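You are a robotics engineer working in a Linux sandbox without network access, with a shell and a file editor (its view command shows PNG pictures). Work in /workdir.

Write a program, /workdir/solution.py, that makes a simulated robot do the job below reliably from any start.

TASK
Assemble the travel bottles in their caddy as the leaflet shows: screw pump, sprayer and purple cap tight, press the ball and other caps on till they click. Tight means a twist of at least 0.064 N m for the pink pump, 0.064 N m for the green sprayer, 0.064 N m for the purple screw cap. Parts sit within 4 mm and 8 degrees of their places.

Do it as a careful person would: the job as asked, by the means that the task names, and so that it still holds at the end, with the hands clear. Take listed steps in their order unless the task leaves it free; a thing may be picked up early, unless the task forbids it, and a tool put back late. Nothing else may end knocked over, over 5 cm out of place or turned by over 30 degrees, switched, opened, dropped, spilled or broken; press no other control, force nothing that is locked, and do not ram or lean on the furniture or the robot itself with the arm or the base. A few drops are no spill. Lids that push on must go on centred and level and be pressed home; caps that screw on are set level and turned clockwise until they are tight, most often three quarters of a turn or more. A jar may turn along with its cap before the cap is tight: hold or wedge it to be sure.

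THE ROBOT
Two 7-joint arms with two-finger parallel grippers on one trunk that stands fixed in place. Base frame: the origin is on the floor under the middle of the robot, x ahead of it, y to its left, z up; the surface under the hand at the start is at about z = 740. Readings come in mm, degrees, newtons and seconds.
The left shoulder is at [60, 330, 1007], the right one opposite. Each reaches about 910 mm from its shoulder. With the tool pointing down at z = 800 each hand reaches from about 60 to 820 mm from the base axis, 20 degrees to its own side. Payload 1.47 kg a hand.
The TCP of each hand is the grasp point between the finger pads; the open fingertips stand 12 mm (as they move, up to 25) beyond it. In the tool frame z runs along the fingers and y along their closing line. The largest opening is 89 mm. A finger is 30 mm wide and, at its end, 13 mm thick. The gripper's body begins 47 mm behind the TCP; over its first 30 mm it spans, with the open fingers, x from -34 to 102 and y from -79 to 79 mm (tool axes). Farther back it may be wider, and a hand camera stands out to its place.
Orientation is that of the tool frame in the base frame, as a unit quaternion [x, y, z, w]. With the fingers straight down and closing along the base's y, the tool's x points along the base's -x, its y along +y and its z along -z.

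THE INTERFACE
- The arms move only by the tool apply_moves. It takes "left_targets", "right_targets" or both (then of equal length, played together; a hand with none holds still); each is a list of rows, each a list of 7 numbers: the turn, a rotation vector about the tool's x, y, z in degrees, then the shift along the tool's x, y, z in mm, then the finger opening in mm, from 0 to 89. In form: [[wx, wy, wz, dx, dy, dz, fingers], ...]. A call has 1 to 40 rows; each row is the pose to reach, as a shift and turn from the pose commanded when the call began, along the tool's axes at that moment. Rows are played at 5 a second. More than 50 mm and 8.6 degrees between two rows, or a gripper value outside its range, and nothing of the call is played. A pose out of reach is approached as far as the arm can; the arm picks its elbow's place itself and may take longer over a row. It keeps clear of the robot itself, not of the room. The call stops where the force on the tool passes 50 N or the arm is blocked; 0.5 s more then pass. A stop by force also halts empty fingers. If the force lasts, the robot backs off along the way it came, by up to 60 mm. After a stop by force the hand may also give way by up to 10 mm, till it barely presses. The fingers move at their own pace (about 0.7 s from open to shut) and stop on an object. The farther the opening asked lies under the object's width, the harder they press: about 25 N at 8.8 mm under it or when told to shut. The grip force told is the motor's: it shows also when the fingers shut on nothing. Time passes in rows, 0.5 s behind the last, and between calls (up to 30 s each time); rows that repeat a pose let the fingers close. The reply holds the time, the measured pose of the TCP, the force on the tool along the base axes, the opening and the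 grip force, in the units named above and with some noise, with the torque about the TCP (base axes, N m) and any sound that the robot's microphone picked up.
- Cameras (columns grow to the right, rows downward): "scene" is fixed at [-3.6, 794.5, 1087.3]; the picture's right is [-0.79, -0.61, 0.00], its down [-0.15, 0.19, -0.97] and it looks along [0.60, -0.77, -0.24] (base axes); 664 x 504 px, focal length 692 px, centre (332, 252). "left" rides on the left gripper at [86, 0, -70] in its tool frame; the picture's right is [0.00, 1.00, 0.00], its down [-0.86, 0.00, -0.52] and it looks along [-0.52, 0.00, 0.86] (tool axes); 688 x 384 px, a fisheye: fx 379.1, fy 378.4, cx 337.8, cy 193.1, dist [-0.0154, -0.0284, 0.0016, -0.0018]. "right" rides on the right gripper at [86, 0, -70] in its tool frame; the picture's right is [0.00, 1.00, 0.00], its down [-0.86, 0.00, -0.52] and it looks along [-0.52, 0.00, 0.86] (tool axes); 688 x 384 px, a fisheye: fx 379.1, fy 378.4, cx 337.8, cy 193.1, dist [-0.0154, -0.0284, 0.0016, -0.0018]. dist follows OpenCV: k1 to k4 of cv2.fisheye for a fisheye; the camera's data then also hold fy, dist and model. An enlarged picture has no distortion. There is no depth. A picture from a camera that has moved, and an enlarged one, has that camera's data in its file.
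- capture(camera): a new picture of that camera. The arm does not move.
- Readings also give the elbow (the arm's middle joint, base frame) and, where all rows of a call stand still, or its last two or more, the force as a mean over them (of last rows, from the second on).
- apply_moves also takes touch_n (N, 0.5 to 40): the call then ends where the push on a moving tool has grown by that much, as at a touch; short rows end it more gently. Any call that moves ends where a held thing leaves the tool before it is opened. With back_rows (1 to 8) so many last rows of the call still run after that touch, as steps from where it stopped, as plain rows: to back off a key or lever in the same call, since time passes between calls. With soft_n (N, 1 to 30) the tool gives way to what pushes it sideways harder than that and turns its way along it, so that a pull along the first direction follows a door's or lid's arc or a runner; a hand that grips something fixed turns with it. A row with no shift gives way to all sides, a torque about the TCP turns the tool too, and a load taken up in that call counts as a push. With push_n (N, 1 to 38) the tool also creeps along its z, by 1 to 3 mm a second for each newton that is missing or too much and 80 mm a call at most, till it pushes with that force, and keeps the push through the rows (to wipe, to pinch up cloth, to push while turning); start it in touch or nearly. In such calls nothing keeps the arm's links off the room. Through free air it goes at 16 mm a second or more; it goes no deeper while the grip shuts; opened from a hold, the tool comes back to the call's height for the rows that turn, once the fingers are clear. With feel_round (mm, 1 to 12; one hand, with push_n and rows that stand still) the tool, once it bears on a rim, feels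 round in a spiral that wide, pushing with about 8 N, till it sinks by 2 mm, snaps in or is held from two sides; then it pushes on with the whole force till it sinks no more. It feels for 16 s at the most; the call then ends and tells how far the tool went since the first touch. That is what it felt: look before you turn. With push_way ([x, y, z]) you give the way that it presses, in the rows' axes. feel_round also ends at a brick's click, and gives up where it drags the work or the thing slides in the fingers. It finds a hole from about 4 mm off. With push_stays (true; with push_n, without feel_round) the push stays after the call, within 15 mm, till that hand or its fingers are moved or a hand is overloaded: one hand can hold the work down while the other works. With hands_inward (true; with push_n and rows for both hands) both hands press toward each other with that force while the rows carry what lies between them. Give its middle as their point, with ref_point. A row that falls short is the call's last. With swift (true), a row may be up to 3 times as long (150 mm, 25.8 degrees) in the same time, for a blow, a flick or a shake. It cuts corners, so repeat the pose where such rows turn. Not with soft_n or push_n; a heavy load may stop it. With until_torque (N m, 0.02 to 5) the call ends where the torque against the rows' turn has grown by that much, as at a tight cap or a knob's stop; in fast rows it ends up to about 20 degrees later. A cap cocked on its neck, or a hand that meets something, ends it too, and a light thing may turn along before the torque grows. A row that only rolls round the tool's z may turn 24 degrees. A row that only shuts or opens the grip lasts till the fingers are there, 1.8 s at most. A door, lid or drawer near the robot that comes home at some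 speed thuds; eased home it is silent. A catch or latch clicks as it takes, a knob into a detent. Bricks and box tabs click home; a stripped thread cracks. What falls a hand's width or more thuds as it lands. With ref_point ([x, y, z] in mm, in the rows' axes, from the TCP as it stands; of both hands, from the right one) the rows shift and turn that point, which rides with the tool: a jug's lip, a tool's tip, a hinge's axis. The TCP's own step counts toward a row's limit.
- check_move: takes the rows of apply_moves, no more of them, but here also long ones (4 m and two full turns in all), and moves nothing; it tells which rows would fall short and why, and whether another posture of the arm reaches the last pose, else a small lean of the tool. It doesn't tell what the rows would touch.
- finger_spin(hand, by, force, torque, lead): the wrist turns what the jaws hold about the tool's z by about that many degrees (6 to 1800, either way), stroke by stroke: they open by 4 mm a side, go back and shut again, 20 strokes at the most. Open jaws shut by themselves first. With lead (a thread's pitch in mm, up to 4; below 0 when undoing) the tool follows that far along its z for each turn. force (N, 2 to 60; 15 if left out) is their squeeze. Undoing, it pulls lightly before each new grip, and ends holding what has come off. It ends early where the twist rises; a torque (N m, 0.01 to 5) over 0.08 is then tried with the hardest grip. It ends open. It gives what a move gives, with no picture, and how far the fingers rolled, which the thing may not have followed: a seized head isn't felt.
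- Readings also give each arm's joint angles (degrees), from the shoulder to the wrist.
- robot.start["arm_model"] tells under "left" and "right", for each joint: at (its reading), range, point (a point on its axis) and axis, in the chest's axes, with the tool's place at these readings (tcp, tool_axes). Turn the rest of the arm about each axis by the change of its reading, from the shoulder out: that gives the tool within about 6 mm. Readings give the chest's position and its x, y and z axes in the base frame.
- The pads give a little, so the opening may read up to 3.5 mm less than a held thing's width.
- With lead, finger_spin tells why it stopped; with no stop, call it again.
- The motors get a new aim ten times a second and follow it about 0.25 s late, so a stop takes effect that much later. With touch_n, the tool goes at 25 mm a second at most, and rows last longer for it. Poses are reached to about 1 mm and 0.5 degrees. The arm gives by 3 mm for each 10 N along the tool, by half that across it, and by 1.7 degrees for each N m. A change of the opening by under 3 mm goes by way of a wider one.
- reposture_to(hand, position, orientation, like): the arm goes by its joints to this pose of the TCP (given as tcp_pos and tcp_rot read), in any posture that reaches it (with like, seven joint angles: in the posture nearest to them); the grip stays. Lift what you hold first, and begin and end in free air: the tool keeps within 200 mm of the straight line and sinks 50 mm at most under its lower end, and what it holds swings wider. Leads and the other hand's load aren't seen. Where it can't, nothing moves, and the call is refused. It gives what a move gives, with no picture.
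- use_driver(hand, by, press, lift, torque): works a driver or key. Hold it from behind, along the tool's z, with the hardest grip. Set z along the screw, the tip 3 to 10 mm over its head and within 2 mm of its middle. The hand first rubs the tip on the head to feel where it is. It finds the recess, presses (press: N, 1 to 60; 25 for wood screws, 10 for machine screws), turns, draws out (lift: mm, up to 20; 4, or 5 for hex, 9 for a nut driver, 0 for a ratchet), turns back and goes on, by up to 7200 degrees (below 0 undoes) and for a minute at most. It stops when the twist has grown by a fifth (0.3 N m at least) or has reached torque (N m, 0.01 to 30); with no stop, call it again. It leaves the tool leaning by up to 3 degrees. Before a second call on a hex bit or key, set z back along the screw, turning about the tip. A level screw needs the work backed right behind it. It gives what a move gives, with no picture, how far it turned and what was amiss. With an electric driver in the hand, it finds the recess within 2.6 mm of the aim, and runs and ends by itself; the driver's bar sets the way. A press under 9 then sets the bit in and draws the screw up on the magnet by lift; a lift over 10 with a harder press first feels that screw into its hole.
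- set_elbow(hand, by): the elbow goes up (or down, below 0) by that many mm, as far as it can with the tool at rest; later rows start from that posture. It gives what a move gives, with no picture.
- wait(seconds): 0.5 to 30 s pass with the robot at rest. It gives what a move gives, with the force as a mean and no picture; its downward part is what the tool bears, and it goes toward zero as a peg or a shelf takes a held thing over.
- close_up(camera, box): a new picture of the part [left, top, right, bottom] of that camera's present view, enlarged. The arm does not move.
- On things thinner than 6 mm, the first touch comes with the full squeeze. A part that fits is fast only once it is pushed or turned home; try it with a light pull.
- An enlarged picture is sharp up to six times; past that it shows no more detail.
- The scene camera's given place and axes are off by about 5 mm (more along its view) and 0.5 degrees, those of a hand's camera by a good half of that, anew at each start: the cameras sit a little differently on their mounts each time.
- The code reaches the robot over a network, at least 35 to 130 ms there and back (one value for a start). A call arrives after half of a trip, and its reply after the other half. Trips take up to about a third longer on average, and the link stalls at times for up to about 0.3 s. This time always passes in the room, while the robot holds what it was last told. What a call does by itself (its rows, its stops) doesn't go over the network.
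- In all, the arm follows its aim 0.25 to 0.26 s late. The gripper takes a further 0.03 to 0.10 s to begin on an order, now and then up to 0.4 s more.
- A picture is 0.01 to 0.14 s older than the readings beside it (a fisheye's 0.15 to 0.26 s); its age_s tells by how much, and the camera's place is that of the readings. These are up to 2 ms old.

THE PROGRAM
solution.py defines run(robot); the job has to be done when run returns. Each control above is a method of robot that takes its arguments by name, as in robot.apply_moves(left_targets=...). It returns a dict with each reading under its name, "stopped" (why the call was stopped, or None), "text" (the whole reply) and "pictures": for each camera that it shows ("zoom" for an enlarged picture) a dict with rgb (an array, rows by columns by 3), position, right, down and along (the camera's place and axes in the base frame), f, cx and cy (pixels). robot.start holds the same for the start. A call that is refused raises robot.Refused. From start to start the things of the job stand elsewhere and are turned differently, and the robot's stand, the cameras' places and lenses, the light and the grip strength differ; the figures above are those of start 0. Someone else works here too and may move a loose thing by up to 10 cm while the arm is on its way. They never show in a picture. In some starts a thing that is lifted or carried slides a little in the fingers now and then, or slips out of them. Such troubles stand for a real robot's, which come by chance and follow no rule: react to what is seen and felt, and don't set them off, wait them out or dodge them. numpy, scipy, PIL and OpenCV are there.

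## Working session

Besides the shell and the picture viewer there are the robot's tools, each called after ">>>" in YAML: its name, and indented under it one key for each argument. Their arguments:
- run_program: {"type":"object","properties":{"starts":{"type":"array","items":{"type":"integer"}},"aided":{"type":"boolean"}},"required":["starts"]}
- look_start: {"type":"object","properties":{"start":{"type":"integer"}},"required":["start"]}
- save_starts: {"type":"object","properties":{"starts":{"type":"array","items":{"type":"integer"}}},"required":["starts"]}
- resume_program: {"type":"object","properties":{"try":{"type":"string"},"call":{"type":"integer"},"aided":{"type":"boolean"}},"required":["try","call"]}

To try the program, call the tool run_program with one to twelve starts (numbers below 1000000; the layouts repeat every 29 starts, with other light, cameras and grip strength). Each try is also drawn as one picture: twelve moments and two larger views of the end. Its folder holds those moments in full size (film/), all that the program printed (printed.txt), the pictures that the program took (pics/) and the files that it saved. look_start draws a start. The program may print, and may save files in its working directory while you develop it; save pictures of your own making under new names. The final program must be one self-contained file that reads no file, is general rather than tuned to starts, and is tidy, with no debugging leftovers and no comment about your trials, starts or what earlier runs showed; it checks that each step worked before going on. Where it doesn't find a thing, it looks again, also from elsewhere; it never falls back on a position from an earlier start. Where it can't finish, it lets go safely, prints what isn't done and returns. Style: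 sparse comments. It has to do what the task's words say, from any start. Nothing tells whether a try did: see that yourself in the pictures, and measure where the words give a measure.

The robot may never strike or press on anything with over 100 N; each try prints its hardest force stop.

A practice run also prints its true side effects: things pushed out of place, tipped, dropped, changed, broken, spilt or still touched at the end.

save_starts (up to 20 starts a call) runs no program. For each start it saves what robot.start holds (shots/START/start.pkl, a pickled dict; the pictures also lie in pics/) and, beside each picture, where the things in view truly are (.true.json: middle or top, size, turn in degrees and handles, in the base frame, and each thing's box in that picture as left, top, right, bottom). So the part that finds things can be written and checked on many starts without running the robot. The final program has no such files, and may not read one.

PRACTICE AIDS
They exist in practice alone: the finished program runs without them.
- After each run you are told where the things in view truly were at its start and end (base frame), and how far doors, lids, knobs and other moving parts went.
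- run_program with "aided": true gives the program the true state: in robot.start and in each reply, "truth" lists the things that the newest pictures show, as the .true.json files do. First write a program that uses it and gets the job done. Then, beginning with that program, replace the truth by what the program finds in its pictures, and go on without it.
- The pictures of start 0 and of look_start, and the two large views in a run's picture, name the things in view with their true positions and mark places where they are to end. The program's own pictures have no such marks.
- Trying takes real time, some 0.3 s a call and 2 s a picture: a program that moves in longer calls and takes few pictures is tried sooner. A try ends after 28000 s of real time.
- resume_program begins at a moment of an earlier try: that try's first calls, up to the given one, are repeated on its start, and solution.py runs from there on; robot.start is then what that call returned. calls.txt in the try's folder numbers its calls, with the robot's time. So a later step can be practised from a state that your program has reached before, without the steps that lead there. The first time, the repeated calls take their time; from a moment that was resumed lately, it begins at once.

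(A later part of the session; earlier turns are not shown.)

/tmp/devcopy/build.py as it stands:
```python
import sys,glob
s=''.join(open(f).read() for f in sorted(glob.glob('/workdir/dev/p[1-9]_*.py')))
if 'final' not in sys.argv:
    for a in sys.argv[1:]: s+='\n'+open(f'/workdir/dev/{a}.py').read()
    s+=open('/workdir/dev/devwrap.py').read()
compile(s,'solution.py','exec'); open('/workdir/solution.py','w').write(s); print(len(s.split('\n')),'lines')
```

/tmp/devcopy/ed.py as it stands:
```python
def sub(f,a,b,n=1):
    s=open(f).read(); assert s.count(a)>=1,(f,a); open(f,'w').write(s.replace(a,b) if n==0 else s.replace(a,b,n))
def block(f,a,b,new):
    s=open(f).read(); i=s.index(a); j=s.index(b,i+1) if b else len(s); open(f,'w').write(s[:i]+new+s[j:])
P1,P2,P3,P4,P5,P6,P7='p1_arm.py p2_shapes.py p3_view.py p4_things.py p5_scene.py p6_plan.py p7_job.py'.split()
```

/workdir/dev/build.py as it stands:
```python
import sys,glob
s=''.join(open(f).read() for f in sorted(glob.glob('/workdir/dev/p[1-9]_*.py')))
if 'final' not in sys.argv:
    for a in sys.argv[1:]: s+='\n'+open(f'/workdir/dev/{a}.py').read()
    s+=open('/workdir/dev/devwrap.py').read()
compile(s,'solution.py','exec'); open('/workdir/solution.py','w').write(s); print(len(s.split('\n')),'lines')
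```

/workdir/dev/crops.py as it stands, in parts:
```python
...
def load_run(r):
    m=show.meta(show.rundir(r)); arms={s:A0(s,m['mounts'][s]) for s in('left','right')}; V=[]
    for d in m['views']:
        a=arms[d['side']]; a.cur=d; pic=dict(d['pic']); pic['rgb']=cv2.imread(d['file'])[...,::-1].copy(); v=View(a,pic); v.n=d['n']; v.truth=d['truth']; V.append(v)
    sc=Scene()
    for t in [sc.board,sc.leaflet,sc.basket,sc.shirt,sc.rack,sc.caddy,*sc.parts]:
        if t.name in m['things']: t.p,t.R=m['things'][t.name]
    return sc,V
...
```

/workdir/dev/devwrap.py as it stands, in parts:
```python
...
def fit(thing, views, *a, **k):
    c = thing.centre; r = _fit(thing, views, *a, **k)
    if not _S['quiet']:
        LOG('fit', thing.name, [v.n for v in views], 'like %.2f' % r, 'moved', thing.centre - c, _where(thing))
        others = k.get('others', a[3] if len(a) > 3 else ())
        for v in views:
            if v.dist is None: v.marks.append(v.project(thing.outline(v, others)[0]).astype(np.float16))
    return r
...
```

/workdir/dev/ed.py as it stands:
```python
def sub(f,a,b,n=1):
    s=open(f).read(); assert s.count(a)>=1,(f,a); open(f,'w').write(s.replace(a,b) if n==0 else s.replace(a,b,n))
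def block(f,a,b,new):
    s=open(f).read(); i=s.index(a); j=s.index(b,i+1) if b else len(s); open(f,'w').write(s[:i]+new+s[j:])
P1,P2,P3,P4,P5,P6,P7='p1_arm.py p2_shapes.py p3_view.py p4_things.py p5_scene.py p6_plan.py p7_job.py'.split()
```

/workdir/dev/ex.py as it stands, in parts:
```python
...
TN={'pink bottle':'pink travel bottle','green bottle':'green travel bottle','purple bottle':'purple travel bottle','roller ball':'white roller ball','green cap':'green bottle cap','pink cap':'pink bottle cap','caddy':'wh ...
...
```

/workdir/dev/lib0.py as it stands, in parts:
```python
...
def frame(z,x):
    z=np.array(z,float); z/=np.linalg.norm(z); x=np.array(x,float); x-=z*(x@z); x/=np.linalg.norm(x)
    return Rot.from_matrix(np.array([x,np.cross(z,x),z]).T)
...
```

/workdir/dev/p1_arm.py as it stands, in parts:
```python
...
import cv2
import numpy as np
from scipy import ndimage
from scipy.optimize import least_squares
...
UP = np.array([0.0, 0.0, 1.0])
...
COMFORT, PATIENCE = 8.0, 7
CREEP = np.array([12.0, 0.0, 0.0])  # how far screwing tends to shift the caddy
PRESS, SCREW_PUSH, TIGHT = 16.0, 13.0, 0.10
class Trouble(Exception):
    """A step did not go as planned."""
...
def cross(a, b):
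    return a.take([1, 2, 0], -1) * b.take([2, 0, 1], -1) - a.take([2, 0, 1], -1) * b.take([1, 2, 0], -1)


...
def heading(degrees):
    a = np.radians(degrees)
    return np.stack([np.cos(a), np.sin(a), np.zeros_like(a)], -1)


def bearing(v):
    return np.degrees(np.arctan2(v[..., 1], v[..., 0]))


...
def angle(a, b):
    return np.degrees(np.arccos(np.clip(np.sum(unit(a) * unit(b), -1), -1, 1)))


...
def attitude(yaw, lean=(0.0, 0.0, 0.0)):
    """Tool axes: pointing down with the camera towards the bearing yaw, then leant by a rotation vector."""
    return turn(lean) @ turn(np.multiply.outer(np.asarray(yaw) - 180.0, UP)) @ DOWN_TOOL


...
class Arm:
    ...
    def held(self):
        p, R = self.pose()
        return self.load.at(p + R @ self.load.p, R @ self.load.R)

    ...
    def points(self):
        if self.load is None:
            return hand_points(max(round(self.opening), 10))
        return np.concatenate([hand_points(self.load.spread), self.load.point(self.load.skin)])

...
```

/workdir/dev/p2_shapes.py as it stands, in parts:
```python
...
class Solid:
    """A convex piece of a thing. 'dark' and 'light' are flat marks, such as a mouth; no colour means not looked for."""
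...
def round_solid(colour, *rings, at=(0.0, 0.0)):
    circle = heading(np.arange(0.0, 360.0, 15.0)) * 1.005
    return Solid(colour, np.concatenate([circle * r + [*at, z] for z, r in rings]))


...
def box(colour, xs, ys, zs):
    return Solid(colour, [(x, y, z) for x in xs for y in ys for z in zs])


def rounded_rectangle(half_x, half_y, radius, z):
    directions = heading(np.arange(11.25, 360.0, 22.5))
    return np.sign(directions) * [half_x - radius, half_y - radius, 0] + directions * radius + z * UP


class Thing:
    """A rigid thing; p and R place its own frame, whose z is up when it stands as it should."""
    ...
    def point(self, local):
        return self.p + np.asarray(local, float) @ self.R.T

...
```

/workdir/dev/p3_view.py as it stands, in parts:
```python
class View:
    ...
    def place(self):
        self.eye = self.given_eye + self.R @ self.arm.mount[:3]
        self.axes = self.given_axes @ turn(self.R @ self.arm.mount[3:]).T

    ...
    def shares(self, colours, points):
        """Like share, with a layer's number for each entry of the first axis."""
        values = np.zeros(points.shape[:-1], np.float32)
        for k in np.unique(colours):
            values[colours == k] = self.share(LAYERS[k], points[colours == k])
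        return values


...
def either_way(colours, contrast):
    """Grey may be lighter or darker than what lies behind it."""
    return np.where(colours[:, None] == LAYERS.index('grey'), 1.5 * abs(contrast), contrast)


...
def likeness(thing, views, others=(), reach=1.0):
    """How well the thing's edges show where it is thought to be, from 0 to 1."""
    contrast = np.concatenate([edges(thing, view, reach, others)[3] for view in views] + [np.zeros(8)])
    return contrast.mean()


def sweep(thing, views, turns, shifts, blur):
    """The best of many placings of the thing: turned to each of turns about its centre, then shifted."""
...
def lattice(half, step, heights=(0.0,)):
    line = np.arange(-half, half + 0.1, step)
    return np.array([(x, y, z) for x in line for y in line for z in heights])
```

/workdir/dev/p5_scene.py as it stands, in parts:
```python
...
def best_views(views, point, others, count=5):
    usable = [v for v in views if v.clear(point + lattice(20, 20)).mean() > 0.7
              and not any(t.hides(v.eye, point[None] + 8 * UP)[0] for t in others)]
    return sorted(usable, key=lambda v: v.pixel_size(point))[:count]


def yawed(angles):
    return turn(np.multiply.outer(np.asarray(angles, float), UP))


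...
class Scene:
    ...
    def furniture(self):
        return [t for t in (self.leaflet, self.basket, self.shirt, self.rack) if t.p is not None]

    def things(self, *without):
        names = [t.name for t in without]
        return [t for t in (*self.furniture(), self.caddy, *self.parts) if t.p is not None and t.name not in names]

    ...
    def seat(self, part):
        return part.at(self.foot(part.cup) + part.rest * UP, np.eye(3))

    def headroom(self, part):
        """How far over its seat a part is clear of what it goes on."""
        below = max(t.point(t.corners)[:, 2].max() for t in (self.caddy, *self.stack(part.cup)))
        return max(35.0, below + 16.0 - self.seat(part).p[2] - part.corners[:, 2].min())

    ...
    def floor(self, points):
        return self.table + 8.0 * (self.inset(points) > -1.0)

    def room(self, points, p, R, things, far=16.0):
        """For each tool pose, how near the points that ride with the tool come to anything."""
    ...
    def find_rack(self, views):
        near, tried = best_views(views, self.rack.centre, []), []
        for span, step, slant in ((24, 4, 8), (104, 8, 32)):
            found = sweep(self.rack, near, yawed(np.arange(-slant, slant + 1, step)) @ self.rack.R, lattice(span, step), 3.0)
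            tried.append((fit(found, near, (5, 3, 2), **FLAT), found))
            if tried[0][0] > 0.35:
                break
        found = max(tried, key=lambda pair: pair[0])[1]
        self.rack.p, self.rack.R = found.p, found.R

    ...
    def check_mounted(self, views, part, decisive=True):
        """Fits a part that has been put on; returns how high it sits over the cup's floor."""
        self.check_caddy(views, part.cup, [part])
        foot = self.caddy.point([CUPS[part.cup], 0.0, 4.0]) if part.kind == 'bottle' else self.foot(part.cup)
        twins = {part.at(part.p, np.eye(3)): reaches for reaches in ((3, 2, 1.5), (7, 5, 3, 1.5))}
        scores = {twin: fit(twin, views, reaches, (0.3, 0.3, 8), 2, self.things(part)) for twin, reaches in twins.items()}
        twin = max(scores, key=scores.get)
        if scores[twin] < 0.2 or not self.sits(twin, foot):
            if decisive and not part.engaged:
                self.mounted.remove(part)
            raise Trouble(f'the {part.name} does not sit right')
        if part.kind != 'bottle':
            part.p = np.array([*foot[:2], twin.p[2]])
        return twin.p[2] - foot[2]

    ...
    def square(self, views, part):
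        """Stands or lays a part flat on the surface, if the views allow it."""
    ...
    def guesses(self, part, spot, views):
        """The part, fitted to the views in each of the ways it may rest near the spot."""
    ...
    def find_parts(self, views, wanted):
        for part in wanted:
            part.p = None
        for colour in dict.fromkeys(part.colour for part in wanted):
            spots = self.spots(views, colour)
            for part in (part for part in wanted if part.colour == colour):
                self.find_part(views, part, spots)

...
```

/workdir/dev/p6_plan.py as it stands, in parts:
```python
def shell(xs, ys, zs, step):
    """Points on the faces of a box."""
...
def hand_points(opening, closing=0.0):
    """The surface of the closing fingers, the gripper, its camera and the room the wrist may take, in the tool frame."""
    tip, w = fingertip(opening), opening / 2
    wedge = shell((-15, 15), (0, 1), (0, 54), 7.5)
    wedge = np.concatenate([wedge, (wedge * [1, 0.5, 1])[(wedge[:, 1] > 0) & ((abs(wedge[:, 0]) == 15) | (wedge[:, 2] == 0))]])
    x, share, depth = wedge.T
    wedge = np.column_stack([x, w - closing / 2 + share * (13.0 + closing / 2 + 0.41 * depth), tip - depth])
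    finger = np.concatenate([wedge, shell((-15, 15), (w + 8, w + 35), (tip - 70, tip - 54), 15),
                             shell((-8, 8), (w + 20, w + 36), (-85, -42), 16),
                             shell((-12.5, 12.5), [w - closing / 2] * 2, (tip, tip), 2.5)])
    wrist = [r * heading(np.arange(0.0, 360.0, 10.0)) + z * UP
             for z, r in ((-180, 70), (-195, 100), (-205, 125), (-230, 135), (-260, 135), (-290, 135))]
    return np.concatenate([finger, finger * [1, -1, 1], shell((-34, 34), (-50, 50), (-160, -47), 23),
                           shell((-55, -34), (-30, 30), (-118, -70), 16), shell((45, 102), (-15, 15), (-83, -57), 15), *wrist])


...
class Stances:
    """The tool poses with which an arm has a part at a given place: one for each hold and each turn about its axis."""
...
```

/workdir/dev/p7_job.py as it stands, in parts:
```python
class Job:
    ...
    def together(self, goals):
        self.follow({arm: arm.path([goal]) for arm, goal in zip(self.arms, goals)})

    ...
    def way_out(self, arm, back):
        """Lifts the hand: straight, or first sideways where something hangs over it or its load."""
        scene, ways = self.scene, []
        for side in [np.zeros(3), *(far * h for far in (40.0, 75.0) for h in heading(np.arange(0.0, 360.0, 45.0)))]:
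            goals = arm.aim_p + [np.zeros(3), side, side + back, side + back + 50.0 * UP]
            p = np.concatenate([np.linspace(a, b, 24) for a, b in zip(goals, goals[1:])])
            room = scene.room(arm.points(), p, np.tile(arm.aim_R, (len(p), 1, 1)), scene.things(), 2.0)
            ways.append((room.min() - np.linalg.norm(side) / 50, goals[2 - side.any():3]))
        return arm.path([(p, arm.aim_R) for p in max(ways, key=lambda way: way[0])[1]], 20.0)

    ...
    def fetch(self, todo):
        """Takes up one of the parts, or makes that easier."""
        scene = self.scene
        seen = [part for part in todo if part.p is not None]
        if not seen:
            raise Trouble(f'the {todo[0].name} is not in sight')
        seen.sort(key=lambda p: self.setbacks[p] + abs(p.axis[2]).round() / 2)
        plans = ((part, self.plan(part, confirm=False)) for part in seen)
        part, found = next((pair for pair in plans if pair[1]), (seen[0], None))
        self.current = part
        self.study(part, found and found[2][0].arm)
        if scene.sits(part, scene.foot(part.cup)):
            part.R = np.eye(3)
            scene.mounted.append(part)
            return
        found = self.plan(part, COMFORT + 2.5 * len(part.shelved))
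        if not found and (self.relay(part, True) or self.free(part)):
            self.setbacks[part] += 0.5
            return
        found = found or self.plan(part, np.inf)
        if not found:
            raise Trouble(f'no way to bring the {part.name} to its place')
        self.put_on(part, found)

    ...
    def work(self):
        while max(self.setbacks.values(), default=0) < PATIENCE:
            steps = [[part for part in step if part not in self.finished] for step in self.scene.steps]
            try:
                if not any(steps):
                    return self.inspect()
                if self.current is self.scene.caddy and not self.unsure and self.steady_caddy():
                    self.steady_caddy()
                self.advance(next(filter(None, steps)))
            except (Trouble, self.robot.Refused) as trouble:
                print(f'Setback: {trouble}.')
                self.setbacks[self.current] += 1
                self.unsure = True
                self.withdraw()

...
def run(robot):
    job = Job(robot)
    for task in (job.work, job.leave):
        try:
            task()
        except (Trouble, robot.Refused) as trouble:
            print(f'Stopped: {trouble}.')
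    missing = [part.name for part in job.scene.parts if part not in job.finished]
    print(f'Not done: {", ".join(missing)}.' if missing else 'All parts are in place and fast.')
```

```bash
cd /workdir/dev; for i in $(seq 55); do grep -q done pa2.txt && break; sleep 10; done; cat pa2.txt | sed 's/ | ball[^|]*//; s/ | DRAG[^|]*//; s/cap://g' | cut -c1-330
```

```text
0 cpu48 DRAG 16 mm 0 deg short 16->0 | pkB:l | puB:l | grB:l c0.5 12/10 | DOWN | grB:r c3.3 47/43 | pk pump:r c5.5 51/43 | gr sprayer:r c1.3 10/10 | DOWN | gr sprayer:l c6.4 58/48| pu l | gr l | pk l
1 cpu35 short 0 | pkB:l | grB:r | puB:r | pk pump:l c5.0 47/43 | gr sprayer:r c5.0 47/43| pu l | gr l | pk r
2 cpu24 DRAG 14 mm 0 deg short 11->0 | pkB:l c0.8 20/20 | grB:l | puB:l | pk pump:l c3.0 8/10 r6.2 | DOWN | gr sprayer:l c7.0 57/48 | pk pump:r c7.2 58/48| pu l | gr l | pk l
3 cpu42 DRAG 12 mm 0 deg short 12->0 | grB:l | puB:r | pkB:l c1.9 20/20 | DOWN | pkB:r c2.7 47/43 | pk pump:l c6.4 58/48 | gr sprayer:l c1.5 9/20 | DOWN | gr sprayer:l c6.4 58/48| pu l | gr r | pk l
4 cpu32 short 0 | pkB:l | grB:l | puB:l | pk pump:l c5.2 55/35 | gr sprayer:r c5.0 55/35| pu l | gr r | pk l
5 cpu48 short 0 | pkB:l | grB:l | puB:l | pk pump:r c15.4 15/0 r6.2 | DOWN | pk pump:r c6.4 58/48 | gr sprayer:l c2.8 8/0 | DOWN | gr sprayer:r c6.4 58/48| pu r c4.9 37/55 | gr r | pk r
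6 cpu47 DRAG 34 mm 0 deg short 11->0 | grB:l | puB:l c1.6 13/35 | pkB:l c1.4 21/20 | DOWN | pkB:l c2.7 35/55 | pk pump:r c1.8 28/15 | DOWN | pk pump:r c6.5 58/48 | gr sprayer:l c0.5 6/10 | DOWN | gr sprayer:l c6.4 58/48| pu r | gr l c2.0 0/0 | pk r
7 cpu41 short 0 | pkB:r | grB:l | puB:l | pk pump:l c1.2 11/20 | DOWN | pk pump:r c6.5 58/48 | gr sprayer:r c0.8 21/0 r1.6 | DOWN | gr sprayer:r c6.4 58/48| pu r | pk l c5.8 37/55 | gr r
8 cpu30 short 0 | pkB:l | grB:l | puB:l | pk pump:r c7.0 35/55 | gr sprayer:r c1.0 6/10 | DOWN | gr sprayer:l c6.5 58/48| pu r | gr l | pk l
9 cpu38 DRAG 24 mm 0 deg short 22->0 | pkB:l | grB:l | puB:l | gr sprayer:l c4.5 55/35 | pk pump:r c0.8 27/10 | DOWN | pk pump:r c6.4 58/48| pu r | gr r | pk l
10 cpu42 DRAG 28 mm 0 deg short 25->0 | pkB:l c0.8 20/20 | grB:l | puB:l | pk pump:l c2.6 9/20 | DOWN | pk pump:l c7.3 58/48 | gr sprayer:r | DOWN | gr sprayer:r c6.9 58/48| pu l | gr l c5.4 47/43 | pk l
11 cpu34 short 0 | pkB:l | grB:l c0.8 20/20 | puB:l | gr sprayer:l c5.5 47/43 | pk pump:l c1.3 6/10 r1.6 | DOWN | pk pump:l c6.5 58/48| pu l | gr l | pk l
12 cpu30 DRAG 16 mm 0 deg short 16->0 | pkB:l | grB:l | puB:l | pk pump:r c0.6 9/10 | DOWN | pk pump:l c6.4 58/48 | gr sprayer:r c2.4 15/20 | DOWN | gr sprayer:l c6.6 58/48| pu l | gr l c2.2 16/0 | pk r
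13 cpu38 short 0 | pkB:l | grB:l | puB:r | pk pump:r c7.5 46/48 | gr sprayer:l c0.6 6/10 | DOWN | gr sprayer:r c7.1 58/48| pu l | gr r | pk l
14 cpu36 DRAG 8 mm 0 deg short 6->0 | puB:l c3.8 38/55 | pkB:l | grB:l | pk pump:l c1.1 8/10 | DOWN | gr sprayer:l c7.3 57/48 | pk pump:r c6.9 58/48| pu r | gr l | pk l
15 cpu58 DRAG 16 mm 0 deg short 13->0 | pkB:l | grB:l | puB:l | pk pump:r c0.8 15/0 | DOWN | pk pump:l c6.4 58/48 | gr sprayer:r c3.3 5/10 r6.2 | DOWN | gr sprayer:l c6.4 58/48| pu l | gr r c2.1 0/0 | pk r c0.8 9/10 | DOWN | pk l c4.3 55/35
16 cpu35 short 0 | pkB:r | grB:l | puB:l | pk pump:l | DOWN | pk pump:r c6.4 58/48 | gr sprayer:l c1.8 26/10 | DOWN | gr sprayer:r c6.3 58/48| pu l | gr r | pk l
17 cpu21 short 0 | pkB:l | grB:l | puB:l | gr sprayer:l c5.6 42/48 | pk pump:l | DOWN | pk pump:l c6.4 58/48| pu l | gr l | pk l
18 cpu57 DRAG 8 mm 0 deg short 8->0 | grB:l | puB:l | pkB:l c0.6 9/12 | DOWN | pkB:r c2.7 47/43 | pk pump:r c1.7 15/20 | DOWN | pk pump:r c6.9 58/48 | gr sprayer:r c2.1 2/10 r6.2 | DOWN | gr sprayer:r c6.4 58/48| pu l | gr r | pk l
19 cpu32 short 0 | pkB:l | grB:r | puB:l | gr sprayer:l c5.1 47/43 | pk pump:r c3.5 40/35 r6.2 | DOWN | pk pump:r c6.4 58/48| pu l | gr l | pk r
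20 cpu38 short 0 | pkB:l | grB:l | puB:l | pk pump:r | DOWN | pk pump:l c6.4 58/48 | gr sprayer:l c1.0 6/10 | DOWN | gr sprayer:l c6.6 58/48| pu l | gr l | pk l
21 cpu32 DRAG 20 mm 0 deg short 19->0 | pkB:l | grB:l | puB:l | pk pump:l c4.8 55/35 | gr sprayer:r c1.3 8/20 | DOWN | gr sprayer:r c6.9 58/48| pu r | gr l | pk r
22 cpu36 short 0 | pkB:l | grB:r | puB:l | pk pump:l c2.8 6/10 | DOWN | pk pump:l c6.4 58/48 | gr sprayer:r | DOWN | gr sprayer:l c6.4 58/48| pu l | gr l | pk r
23 cpu44 DRAG 12 mm 0 deg short 11->0 | pkB:l c0.8 20/20 | puB:l | grB:r c0.5 10/10 | DOWN | grB:l c3.1 47/43 | pk pump:r c7.4 42/48 | gr sprayer:r c7.2 35/55| pu l | gr r | pk r c2.0 0/0
24 cpu27 short 0 | pkB:r c0.8 20/20 | grB:l | puB:l | pk pump:r c4.9 44/43 | gr sprayer:r c1.1 6/10 | DOWN | gr sprayer:r c6.5 58/48| pu r | gr r | pk r
25 cpu56 DRAG 46 mm 0 deg short 43->0 | pkB:l | grB:l | puB:l | pk pump:l c6.1 45/48 | gr sprayer:r c2.6 20/20 | DOWN | gr sprayer:l c6.6 58/48| pu r c1.8 20/20 | DOWN | pu r c3.9 42/48 | gr r | pk r c2.3 20/20
26 cpu20 short 0 | pkB:l | grB:l | puB:l | pk pump:l c5.1 47/43 | gr sprayer:r c5.9 47/43| pu r c4.3 35/55 | gr l | pk l
27 cpu59 short 0 | pkB:r | grB:l | puB:l | pk pump:l c5.0 47/43 | gr sprayer:r c1.4 8/20 | DOWN | gr sprayer:l c6.9 58/48| pu r | pk r | gr l c1.1 10/10 | DOWN | gr r c4.8 55/35
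28 cpu31 DRAG 8 mm 0 deg short 5->0 | pkB:l | grB:l | puB:l | pk pump:l c5.0 47/43 | gr sprayer:l | DOWN | gr sprayer:l c6.4 58/48| pu r c5.8 42/48 | gr r c6.6 42/48 | pk r
done
```

```bash
cd /workdir/dev; grep -h "^ *fit rack \[[0-9]*, [0-9]*, [0-9]*, " ../runs/0[23]*/log.txt | sed 's/.*like \([0-9.]*\).*/\1/' | sort -n | awk '{a[NR]=$1} END {print NR, a[1],a[2],a[3],a[5],a[10],a[int(NR/2)],a[NR]}'; python3 build.py final; python3 - <<'E'
import ast,re,collections
s=open('/workdir/solution.py').read(); t=ast.parse(s)
names=collections.Counter(re.findall(r'[A-Za-z_]\w*',s))
for n in ast.walk(t):
    if isinstance(n,(ast.FunctionDef,ast.ClassDef)) and names[n.name]<2: print('unused',n.name)
    if isinstance(n,ast.FunctionDef):
        st={x.id for x in ast.walk(n) if isinstance(x,ast.Name) and isinstance(x.ctx,ast.Store)}|{a.arg for a in n.args.args}
        ld={x.id for x in ast.walk(n) if isinstance(x,ast.Name) and isinstance(x.ctx,ast.Load)}
        u=st-ld-{'_','self','cls'}
        if u: print('unused var',n.name,u)
at=collections.Counter(x.attr for x in ast.walk(t) if isinstance(x,ast.Attribute) and isinstance(x.ctx,ast.Load))
print('attrs never read',{x.attr for x in ast.walk(t) if isinstance(x,ast.Attribute) and isinstance(x.ctx,ast.Store) and not at[x.attr]})
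for n in t.body:
    if isinstance(n,ast.Assign):
        for x in ast.walk(n.targets[0]):
            if isinstance(x,ast.Name) and names[x.id]<2: print('unused const',x.id)
E
grep -n '.\{121,\}' p[1-7]_*.py | wc -l; grep -n '.\{121,\}' p[1-7]_*.py; which black ruff autopep8 yapf pyflakes
```

```text
278 0.10 0.15 0.16 0.20 0.39 0.57 0.71
1942 lines
unused run
attrs never read set()
22
p3_view.py:171:    sums = np.pad(view.shares(colours, points[:, None] + offsets[:, None] * normals[:, None]), ((0, 0), (1, 0))).cumsum(1)
p3_view.py:216:            total, count = total + either_way(colours, values[..., 0] - values[..., 1]).clip(-0.3, 1).sum(0), count + len(points)
p4_things.py:24:        twin = Thing(self.name, [Solid('grey' if s.colour in ('white', None) else s.colour, s.corners) for s in self.solids], 1.2)
p4_things.py:64:    solids = [round_solid('white', (7, 7.5), (15, 7.5), (18, 5.5)), round_solid('white', (0, 4.9), (1.5, 5.4), (7, 5.4)),
p4_things.py:80:        solids += [round_solid('white', (4, 21), (28, 21), at=(x, 0)), box(colour, (x - 14, x + 14), (-26, -23), (4, 15)),
p4_things.py:98:    return Thing('leaflet', [Solid('white', [(x, y, z) for y in (-210, 210) for x, z in ((0, 0), (96, 265), (192, 0))])], 12.0)
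p5_scene.py:120:            found = sweep(self.rack, near, yawed(np.arange(-slant, slant + 1, step)) @ self.rack.R, lattice(span, step), 3.0)
p5_scene.py:180:        scores = {twin: fit(twin, views, reaches, (0.3, 0.3, 8), 2, self.things(part)) for twin, reaches in twins.items()}
p5_scene.py:221:        best = max([part, *rivals], key=lambda twin: (0.8 + 0.2 * self.square(views, twin)) * likeness(twin, views, others))
p6_plan.py:14:    """The surface of the closing fingers, the gripper, its camera and the room the wrist may take, in the tool frame."""
p6_plan.py:17:    wedge = np.concatenate([wedge, (wedge * [1, 0.5, 1])[(wedge[:, 1] > 0) & ((abs(wedge[:, 0]) == 15) | (wedge[:, 2] == 0))]])
p6_plan.py:26:                           shell((-55, -34), (-30, 30), (-118, -70), 16), shell((45, 102), (-15, 15), (-83, -57), 15), *wrist])
p6_plan.py:83:        frames = np.column_stack([cross(level, part.axis), level, part.axis]) @ yawed(np.arange(0, 360, 7.5 if lying else 15))
p6_plan.py:104:            self.cost[hold, left] += np.where(room < 0.0, np.inf, (7.0 - room) / (6.0 if offset else 3.0) + 5.0 * (room < 1.3))
p7_job.py:79:            if all((scene.room(points, fine_p[s], fine_R[s], things) >= need[s]).all() for s in (np.s_[2::5], np.s_[:])):
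p7_job.py:103:        for level, aside in itertools.product((22.0, 52.0, 98.0), [np.zeros(3), *80.0 * heading(np.arange(0.0, 360.0, 30.0))]):
p7_job.py:131:        self.together([(np.array([300.0 + shift, 170.0 * arm.sign, 1080.0]), attitude(-160.0 * arm.sign)) for arm in self.arms])
p7_job.py:165:        leans = [np.zeros(3), *np.concatenate([lean * heading(outward + np.arange(0.0, 360.0, 45.0)) for lean in (15, 30, 45)])]
p7_job.py:209:        return Stances(self.scene, arm, self.scene.seat(part), holds, self.scene.things(part), self.scene.headroom(part))
p7_job.py:231:                chains = [[*firsts[arm], Stances(scene, arm, held.at(place.p, place.R), holds, things, 40.0)] for arm in firsts]
p7_job.py:287:        """Measures how the part lies in the hand. A large shift is a slide along the fingers; the pads allow none sideways."""
p7_job.py:338:        for offset in [np.zeros(3), *1.6 * heading(np.arange(0.0, 720.0, 144.0)), *3.0 * heading(np.arange(0.0, 1080.0, 108.0))]:which: no black in (/usr/local/sbin:/usr/local/bin:/usr/sbin:/usr/bin:/sbin:/bin)
which: no ruff in (/usr/local/sbin:/usr/local/bin:/usr/sbin:/usr/bin:/sbin:/bin)
which: no autopep8 in (/usr/local/sbin:/usr/local/bin:/usr/sbin:/usr/bin:/sbin:/bin)
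which: no yapf in (/usr/local/sbin:/usr/local/bin:/usr/sbin:/usr/bin:/sbin:/bin)
which: no pyflakes in (/usr/local/sbin:/usr/local/bin:/usr/sbin:/usr/bin:/sbin:/bin)
```

```bash
cd /workdir/dev; grep -A1 "^ *fit rack \[[0-9]*, [0-9]*, [0-9]*, .*like 0\.[0-3]" ../runs/0[23]*/log.txt | grep "fit rack" | sed 's/.*runs\///; s/\/log.txt.//; s/moved.*ERR/ERR/' | cut -c1-130 | head -20
```

```text
031_start242  fit rack [531, 551, 541, 546, 536] like 0.10 ERR[-26.6 -67.2   7.2] truetilt 98
031_start242  fit rack [531, 551, 541, 546, 536] like 0.23 ERR[-5.7  0.7  7.2] truetilt 98
031_start242  fit rack [592, 612, 597, 602, 607] like 0.20 ERR[-7.8  1.   7.2] truetilt 98
031_start242  fit rack [592, 612, 597, 602, 607] like 0.20 ERR[-7.8  1.   7.2] truetilt 98
031_start242  fit rack [650, 670, 655, 665, 653] like 0.16 ERR[-4.3 -0.6  7.2] truetilt 98
031_start242  fit rack [650, 670, 655, 665, 653] like 0.15 ERR[ 9.5 -5.5  7.2] truetilt 98
032_start286  fit rack [12, 32, 17, 22, 27] like 0.39 ERR[ 0.   0.1 -0.2] truetilt 0
032_start286  fit rack [605, 626, 611, 616, 621] like 0.38 ERR[ 1.2  0.6 -0.2] truetilt 0
032_start286  fit rack [791, 811, 796, 801, 806] like 0.39 ERR[ 0.5  0.2 -0.2] truetilt 0
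034_start286  fit rack [12, 32, 17, 22, 27] like 0.39 ERR[ 0.1  0.3 -0.3] truetilt 0
```

```bash
cd /workdir/dev; cp p[1-7]_*.py bak/v32/; cat > e.py <<'E'
from ed import *
sub(P1,"CREEP = np.array([12.0, 0.0, 0.0])  # how far screwing tends to shift the caddy","CREEP = np.array([12.0, 0.0, 0.0])  # allowance for the caddy's sliding under the screwing hand")
sub(P3,"""    sums = np.pad(view.shares(colours, points[:, None] + offsets[:, None] * normals[:, None]), ((0, 0), (1, 0))).cumsum(1)
""","""    values = view.shares(colours, points[:, None] + offsets[:, None] * normals[:, None])
    sums = np.pad(values, ((0, 0), (1, 0))).cumsum(1)
""")
sub(P3,"""            total, count = total + either_way(colours, values[..., 0] - values[..., 1]).clip(-0.3, 1).sum(0), count + len(points)
""","""            total += either_way(colours, values[..., 0] - values[..., 1]).clip(-0.3, 1).sum(0)
            count += len(points)
""")
sub(P4,"""        twin = Thing(self.name, [Solid('grey' if s.colour in ('white', None) else s.colour, s.corners) for s in self.solids], 1.2)
""","""        solids = [Solid('grey' if s.colour in ('white', None) else s.colour, s.corners) for s in self.solids]
        twin = Thing(self.name, solids, 1.2)
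""")
sub(P4,"""(18, 5.5)), round_solid('white', (0, 4.9), (1.5, 5.4), (7, 5.4)),
""","""(18, 5.5)),
              round_solid('white', (0, 4.9), (1.5, 5.4), (7, 5.4)),
""")
sub(P4,"""at=(x, 0)), box(colour, (x - 14, x + 14), (-26, -23), (4, 15)),
""","""at=(x, 0)),
                   box(colour, (x - 14, x + 14), (-26, -23), (4, 15)),
""")
sub(P4,"""    return Thing('leaflet', [Solid('white', [(x, y, z) for y in (-210, 210) for x, z in ((0, 0), (96, 265), (192, 0))])], 12.0)
""","""    tent = [(x, y, z) for y in (-210, 210) for x, z in ((0, 0), (96, 265), (192, 0))]
    return Thing('leaflet', [Solid('white', tent)], 12.0)
""")
sub(P5,"""            found = sweep(self.rack, near, yawed(np.arange(-slant, slant + 1, step)) @ self.rack.R, lattice(span, step), 3.0)
""","""            turns = yawed(np.arange(-slant, slant + 1, step)) @ self.rack.R
            found = sweep(self.rack, near, turns, lattice(span, step), 3.0)
""")
sub(P5,"""        found = max(tried, key=lambda pair: pair[0])[1]
        self.rack.p""","""        score, found = max(tried, key=lambda pair: pair[0])
        if score < 0.2:
            raise Trouble('the rack is not in sight')
        self.rack.p""")
sub(P5,"""        twins = {part.at(part.p, np.eye(3)): reaches for reaches in ((3, 2, 1.5), (7, 5, 3, 1.5))}
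        scores = {twin: fit(twin, views, reaches, (0.3, 0.3, 8), 2, self.things(part)) for twin, reaches in twins.items()}
""","""        scores = {}
        for reaches in ((3, 2, 1.5), (7, 5, 3, 1.5)):
            twin = part.at(part.p, np.eye(3))
            scores[twin] = fit(twin, views, reaches, (0.3, 0.3, 8), 2, self.things(part))
""")
sub(P5,"""        best = max([part, *rivals], key=lambda twin: (0.8 + 0.2 * self.square(views, twin)) * likeness(twin, views, others))
""","""        best = max([part, *rivals], key=lambda t: (0.8 + 0.2 * self.square(views, t)) * likeness(t, views, others))
""")
sub(P6,"The surface of the closing fingers, the gripper, its camera and the room the wrist may take, in the tool frame.","The surface of the closing fingers, the gripper, its camera and the wrist's room, in the tool frame.")
sub(P6,"""    wedge = np.concatenate([wedge, (wedge * [1, 0.5, 1])[(wedge[:, 1] > 0) & ((abs(wedge[:, 0]) == 15) | (wedge[:, 2] == 0))]])
    x, share, depth = wedge.T
""","""    rim = (wedge[:, 1] > 0) & ((abs(wedge[:, 0]) == 15) | (wedge[:, 2] == 0))
    x, share, depth = np.concatenate([wedge, wedge[rim] * [1, 0.5, 1]]).T
""")
sub(P6,"""    return np.concatenate([finger, finger * [1, -1, 1], shell((-34, 34), (-50, 50), (-160, -47), 23),
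                           shell((-55, -34), (-30, 30), (-118, -70), 16), shell((45, 102), (-15, 15), (-83, -57), 15), *wrist])
""","""    body = [shell((-34, 34), (-50, 50), (-160, -47), 23), shell((-55, -34), (-30, 30), (-118, -70), 16),
            shell((45, 102), (-15, 15), (-83, -57), 15)]
    return np.concatenate([finger, finger * [1, -1, 1], *body, *wrist])
""")
sub(P6,"""        frames = np.column_stack([cross(level, part.axis), level, part.axis]) @ yawed(np.arange(0, 360, 7.5 if lying else 15))
""","""        spins = yawed(np.arange(0, 360, 7.5 if lying else 15))
        frames = np.column_stack([cross(level, part.axis), level, part.axis]) @ spins
""")
sub(P6,"""            self.cost[hold, left] += np.where(room < 0.0, np.inf, (7.0 - room) / (6.0 if offset else 3.0) + 5.0 * (room < 1.3))
""","""            tightness = (7.0 - room) / (6.0 if offset else 3.0) + 5.0 * (room < 1.3)
            self.cost[hold, left] += np.where(room < 0.0, np.inf, tightness)
""")
sub(P7,"""            if all((scene.room(points, fine_p[s], fine_R[s], things) >= need[s]).all() for s in (np.s_[2::5], np.s_[:])):
""","""            samples = slice(2, None, 5), slice(None)
            if all((scene.room(points, fine_p[s], fine_R[s], things) >= need[s]).all() for s in samples):
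""")
sub(P7,"itertools.product((22.0, 52.0, 98.0), [np.zeros(3), *80.0 * heading(np.arange(0.0, 360.0, 30.0))])","itertools.product((22.0, 52.0, 98.0), [np.zeros(3), *ring(80.0, 30.0)])")
sub(P1,'''def bearing(v):''','''def ring(radius, step, start=0.0, turns=1):
    return radius * heading(start + np.arange(0.0, 360.0 * turns, step))


def bearing(v):''')
sub(P1,"import numpy as np\n","import numpy as np\n")
sub(P2,"circle = heading(np.arange(0.0, 360.0, 15.0)) * 1.005","circle = ring(1.005, 15.0)")
sub(P2,"directions = heading(np.arange(11.25, 360.0, 22.5))","directions = ring(1.0, 22.5, 11.25)")
sub(P6,"r * heading(np.arange(0.0, 360.0, 10.0)) + z * UP","ring(r, 10.0) + z * UP")
sub(P7,"""        self.together([(np.array([300.0 + shift, 170.0 * arm.sign, 1080.0]), attitude(-160.0 * arm.sign)) for arm in self.arms])
""","""        self.together([(np.array([300.0 + shift, 170.0 * s, 1080.0]), attitude(-160.0 * s)) for s in (1.0, -1.0)])
""")
sub(P7,"np.concatenate([lean * heading(outward + np.arange(0.0, 360.0, 45.0)) for lean in (15, 30, 45)])","np.concatenate([ring(lean, 45.0, outward) for lean in (15, 30, 45)])")
sub(P7,"""        return Stances(self.scene, arm, self.scene.seat(part), holds, self.scene.things(part), self.scene.headroom(part))
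""","""        scene = self.scene
        return Stances(scene, arm, scene.seat(part), holds, scene.things(part), scene.headroom(part))
""")
sub(P7,"""                chains = [[*firsts[arm], Stances(scene, arm, held.at(place.p, place.R), holds, things, 40.0)] for arm in firsts]
""","""                lowered = held.at(place.p, place.R)
                chains = [[*firsts[arm], Stances(scene, arm, lowered, holds, things, 40.0)] for arm in firsts]
""")
sub(P7,"Measures how the part lies in the hand. A large shift is a slide along the fingers; the pads allow none sideways.","Measures how the part lies in the hand; it may slide along the fingers, but not across them.")
sub(P7,"*1.6 * heading(np.arange(0.0, 720.0, 144.0)), *3.0 * heading(np.arange(0.0, 1080.0, 108.0))]","*ring(1.6, 144.0, turns=2), *ring(3.0, 108.0, turns=3)]")
sub(P7,"*(far * h for far in (40.0, 75.0) for h in heading(np.arange(0.0, 360.0, 45.0)))]","*ring(40.0, 45.0), *ring(75.0, 45.0)]")
sub(P7,"except (Trouble, self.robot.Refused) as trouble:","except (Trouble, self.robot.Refused, ValueError) as trouble:")
sub(P7,"        except (Trouble, robot.Refused) as trouble:\n","        except Exception as trouble:\n")
E
python3 e.py; python3 build.py; grep -n '.\{121,\}' p[1-7]_*.py; grep -n "ring\b" p[1-7]_*.py | grep -v "ring(" | head; python3 - <<'E'
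import sys,glob,numpy as np
def load(d):
    g={}
    for f in sorted(glob.glob(d+'/p[1-9]_*.py')): exec(compile(open(f).read(),f,'exec'),g)
    return g
a,b=load('bak/v32'),load('.')
print(np.allclose(a['hand_points'](35,10),b['hand_points'](35,10)))
for m in('make_caddy','make_ball','make_leaflet','make_basket','make_rack'): print(np.allclose(a[m]().corners,b[m]().corners))
E
```

```text
2059 lines
p1_arm.py:27:# hand poses of a survey: x and y from the board's middle, z, the camera's bearing, the lean
p1_arm.py:88:    """Tool axes: pointing down with the camera towards the bearing yaw, then leant by a rotation vector."""
p1_arm.py:132:        """The camera's bearing from the outward direction; the last joint ends at about half a turn."""
p7_job.py:214:        """The best way to bring a part to its seat with one hold."""
p7_job.py:470:            raise Trouble(f'no way to bring the {part.name} to its place')
p7_job.py:534:        """The widest clockwise sweep of the wrist over a part: its first bearing and its size."""
True
True
True
True
True
True
```

```bash
cd /workdir/dev; cat > t_first.py <<'E'
from crops import *
import os
n=0
for d in sorted(glob.glob('/workdir/runs/03*_start*')):
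    try: sc,V=load_run(d.split('/')[-1])
    except Exception: continue
    V=[v for v in V if v.dist is not None][2:14]; T=V[-1].truth
    if 'white bottle caddy' not in T: continue
    q=T['white bottle caddy']; sc.caddy.p=np.array([*q['centre'][:2],748.]); sc.caddy.R=yawed(q['yaw'])
    q=T['wooden pump rack']; sc.rack.p=np.array([*q['centre'][:2],748.]); sc.rack.R=yawed(q['yaw'])
    sc.find_parts(V,sc.parts); n+=1
    for p in sc.parts:
        t=T.get(TN.get(p.name,p.name))
        if t is None: continue
        if p.p is None: print(d[-12:],p.name,'not found'); continue
        z={'roller ball':10.5}.get(p.name,38 if p.kind=='bottle' else (p.corners[:,2].min()+p.corners[:,2].max())/2)
        e=np.linalg.norm(p.point([0,0,z])-t['centre']); a=angle(p.axis,UP)
        if e>5 or abs(a-t['tilt'])>15: print(d[-12:],p.name,'err %.1f tilt %.0f true %s'%(e,a,t['tilt']),flush=True)
print(n)
E
timeout 570 python3 t_first.py | tail -20
```

```text
030_start234 green cap err 1.6 tilt 90 true 0
```

```bash
cd /workdir/dev; grep "found green cap" ../runs/030_start234/log.txt | head -2; cat > t_first2.py <<'E'
from crops import *
sc,V=load_run('030_start234'); F=[v for v in V if v.dist is not None]; print([v.n for v in F[:16]])
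V=F[2:14]; T=V[-1].truth; part=sc.steps[4][0]; c=np.array(T['green bottle cap']['centre'],float)
for p in sc.parts: p.p=None
near=best_views(V,c,sc.furniture(),8); spot=np.array([*c[:2],sc.floor(c)]); print(c,spot)
for s,t in sc.guesses(part,spot,near):
    fit(t,near); l=likeness(t,near); sq=sc.square(near,t); print(round(s,2),round(l,2),sq,round(likeness(t,near),2),t.centre,angle(t.axis,UP))
E
time python3 t_first2.py
```

```text
     found green cap p[210.2  31.5 742.8] tilt 21.6 az -68 ERR[-2.   3.   1.9] truetilt 0
[0, 0, 6, 8, 11, 13, 16, 18, 21, 23, 26, 28, 31, 33]
[214.  24. 753.] [214.    24.   739.21]
0.49 0.48 False 0.48 [211.85  27.28 754.13] 21.816325906833196
0.37 0.38 True 0.35 [213.58  25.37 751.7 ] 90.00000157800679
real	0m6.195s
user	0m4.313s
sys	0m0.469s
```

>>> run_program:
  starts: [290,291,314]
  aided: true

```text
start 290: the program ran to its end; ended at 967 s after 719 calls; force stops 0; side effects: none; picture: runs/035_start290/film.png
truly, at the start (base frame, mm): white bottle caddy middle [445.0, 234.0, 762.0], turned -1.0 degrees; pink travel bottle middle [592.0, 358.0, 786.0], turned -120.0 degrees; green travel bottle middle [703.0, 155.0, 759.0], turned 91.0 degrees; purple travel bottle middle [410.0, 19.0, 786.0], turned -157.0 degrees; pink pump middle [406.0, 148.0, 762.0], turned 6.0 degrees; pink bottle cap middle [410.0, 83.0, 762.0], turned 64.0 degrees; green sprayer middle [533.0, -2.0, 760.0], turned -67.0 degrees; green bottle cap middle [556.0, 135.0, 761.0], turned -71.0 degrees; white roller ball middle [604.0, 52.0, 769.0], turned -94.0 degrees; purple screw cap middle [617.0, 187.0, 763.0], turned -42.0 degrees; wooden pump rack middle [599.0, -23.0, 780.0], turned -94.0 degrees; lilac t-shirt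 middle [647.0, 598.0, 788.0]; white washing basket middle [625.0, 590.0, 785.0], turned -180.0 degrees; blue felt board middle [524.0, 142.0, 744.0], turned -94.0 degrees; folded lilac t-shirt middle [569.0, -384.0, 769.0], turned -89.0 degrees; folded lilac t-shirt middle [586.0, -379.0, 749.0], turned -91.0 degrees
truly, at the end (base frame, mm): white bottle caddy middle [477.0, 227.0, 762.0], turned -2.0 degrees; pink travel bottle middle [418.0, 229.0, 790.0], turned -142.0 degrees; green travel bottle middle [477.0, 227.0, 790.0], turned 135.0 degrees; purple travel bottle middle [537.0, 226.0, 790.0], turned -131.0 degrees; pink pump middle [418.0, 229.0, 810.0], turned -149.0 degrees; pink bottle cap middle [418.0, 229.0, 847.0], turned 54.0 degrees; green sprayer middle [477.0, 227.0, 809.0], turned 71.0 degrees; green bottle cap middle [477.0, 227.0, 846.0], turned -49.0 degrees; white roller ball middle [537.0, 226.0, 832.0], turned -52.0 degrees; purple screw cap middle [537.0, 226.0, 832.0], turned -28.0 degrees; white washing basket middle [625.0, 590.0, 785.0], turned -180.0 degrees; lilac t-shirt middle [647.0, 598.0, 788.0]
All parts are in place and fast.
finished 9 calls 719 sim 967.1 cpu 115

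start 291: the program ran to its end; ended at 888 s after 687 calls; force stops 0; side effects: none; picture: runs/035_start291/film.png
truly, at the start (base frame, mm): white bottle caddy middle [455.0, 60.0, 762.0], turned -90.0 degrees; pink travel bottle middle [447.0, 377.0, 778.0], turned -173.0 degrees; green travel bottle middle [370.0, 189.0, 786.0], turned -76.0 degrees; purple travel bottle middle [318.0, -24.0, 778.0], turned -149.0 degrees; pink pump middle [486.0, -220.0, 761.0], turned -170.0 degrees; pink bottle cap middle [359.0, 130.0, 762.0], turned -20.0 degrees; green sprayer middle [558.0, 117.0, 761.0], turned -2.0 degrees; green bottle cap middle [581.0, 172.0, 761.0], turned 60.0 degrees; white roller ball middle [570.0, -25.0, 769.0], turned -90.0 degrees; purple screw cap middle [618.0, 26.0, 763.0], turned 155.0 degrees; wooden pump rack middle [570.0, -101.0, 780.0], turned -90.0 degrees; blue felt board middle [485.0, 60.0, 744.0], turned -90.0 degrees; folded lilac t-shirt middle [519.0, -434.0, 769.0], turned -89.0 degrees; folded lilac t-shirt middle [536.0, -429.0, 749.0], turned -91.0 degrees; travel bottle leaflet middle [814.0, 26.0, 873.0], turned -86.0 degrees
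truly, at the end (base frame, mm): white bottle caddy middle [466.0, 59.0, 762.0], turned -91.0 degrees; pink travel bottle middle [467.0, 119.0, 790.0], turned 100.0 degrees; green travel bottle middle [466.0, 59.0, 790.0], turned -91.0 degrees; purple travel bottle middle [464.0, -2.0, 790.0], turned -158.0 degrees; pink pump middle [467.0, 119.0, 810.0], turned -152.0 degrees; pink bottle cap middle [467.0, 119.0, 847.0], turned 0.0 degrees; green sprayer middle [466.0, 59.0, 809.0], turned -169.0 degrees; green bottle cap middle [466.0, 59.0, 846.0], turned 28.0 degrees; white roller ball middle [464.0, -2.0, 832.0], turned -87.0 degrees; purple screw cap middle [464.0, -2.0, 832.0], turned -177.0 degrees; lilac t-shirt middle [598.0, 548.0, 788.0]; folded lilac t-shirt middle [519.0, -434.0, 769.0], turned -89.0 degrees; white washing basket middle [575.0, 540.0, 785.0], turned 180.0 degrees; folded lilac t-shirt middle [536.0, -429.0, 749.0], turned -91.0 degrees
All parts are in place and fast.
finished 9 calls 687 sim 888.0 cpu 105

start 314: the program ran to its end; ended at 879 s after 674 calls; force stops 0; side effects: none; picture: runs/035_start314/film.png
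truly, at the start (base frame, mm): white bottle caddy middle [515.0, -9.0, 762.0], turned 98.0 degrees; pink travel bottle middle [700.0, -20.0, 786.0], turned 0.0 degrees; green travel bottle middle [659.0, 105.0, 786.0], turned 112.0 degrees; purple travel bottle middle [627.0, 20.0, 786.0], turned 107.0 degrees; pink pump middle [756.0, -140.0, 752.0], turned 86.0 degrees; pink bottle cap middle [549.0, -300.0, 762.0], turned -113.0 degrees; green sprayer middle [458.0, -237.0, 766.0], turned -115.0 degrees; green bottle cap middle [598.0, -365.0, 761.0], turned 37.0 degrees; white roller ball middle [670.0, -175.0, 769.0], turned -90.0 degrees; purple screw cap middle [430.0, -79.0, 755.0], turned -20.0 degrees; blue felt board middle [585.0, -90.0, 744.0], turned -90.0 degrees; wooden pump rack middle [670.0, -250.0, 780.0], turned -90.0 degrees; white washing basket middle [675.0, 390.0, 785.0], turned -180.0 degrees; lilac t-shirt middle [697.0, 398.0, 788.0]
truly, at the end (base frame, mm): white bottle caddy middle [526.0, -4.0, 762.0], turned 97.0 degrees; pink travel bottle middle [534.0, -63.0, 790.0], turned -16.0 degrees; green travel bottle middle [526.0, -4.0, 790.0], turned 90.0 degrees; purple travel bottle middle [518.0, 57.0, 790.0], turned 108.0 degrees; pink pump middle [534.0, -63.0, 810.0], turned 119.0 degrees; pink bottle cap middle [534.0, -63.0, 847.0], turned -103.0 degrees; green sprayer middle [526.0, -4.0, 809.0], turned 149.0 degrees; green bottle cap middle [526.0, -4.0, 846.0], turned 90.0 degrees; white roller ball middle [518.0, 57.0, 832.0], turned -112.0 degrees; purple screw cap middle [518.0, 57.0, 832.0], turned -2.0 degrees; white washing basket middle [675.0, 390.0, 785.0], turned -180.0 degrees; lilac t-shirt middle [697.0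, 398.0, 788.0]; folded lilac t-shirt middle [619.0, -584.0, 769.0], turned -89.0 degrees; folded lilac t-shirt middle [636.0, -579.0, 749.0], turned -91.0 degrees
All parts are in place and fast.
finished 9 calls 674 sim 879.0 cpu 88
```

```bash
cd /workdir/dev; mkdir -p bak/v35; cp p[1-7]_*.py bak/v35/; du -sh ../runs; df -h /workdir | tail -1; rm -rf ../runs/029*/pics ../runs/030*/pics ../runs/031*/pics ../runs/032*/pics; du -sh ../runs
```

```text
3.5G	../runs
/dev/vda        252G  5.2G   76G   7% /
1.2G	../runs
```

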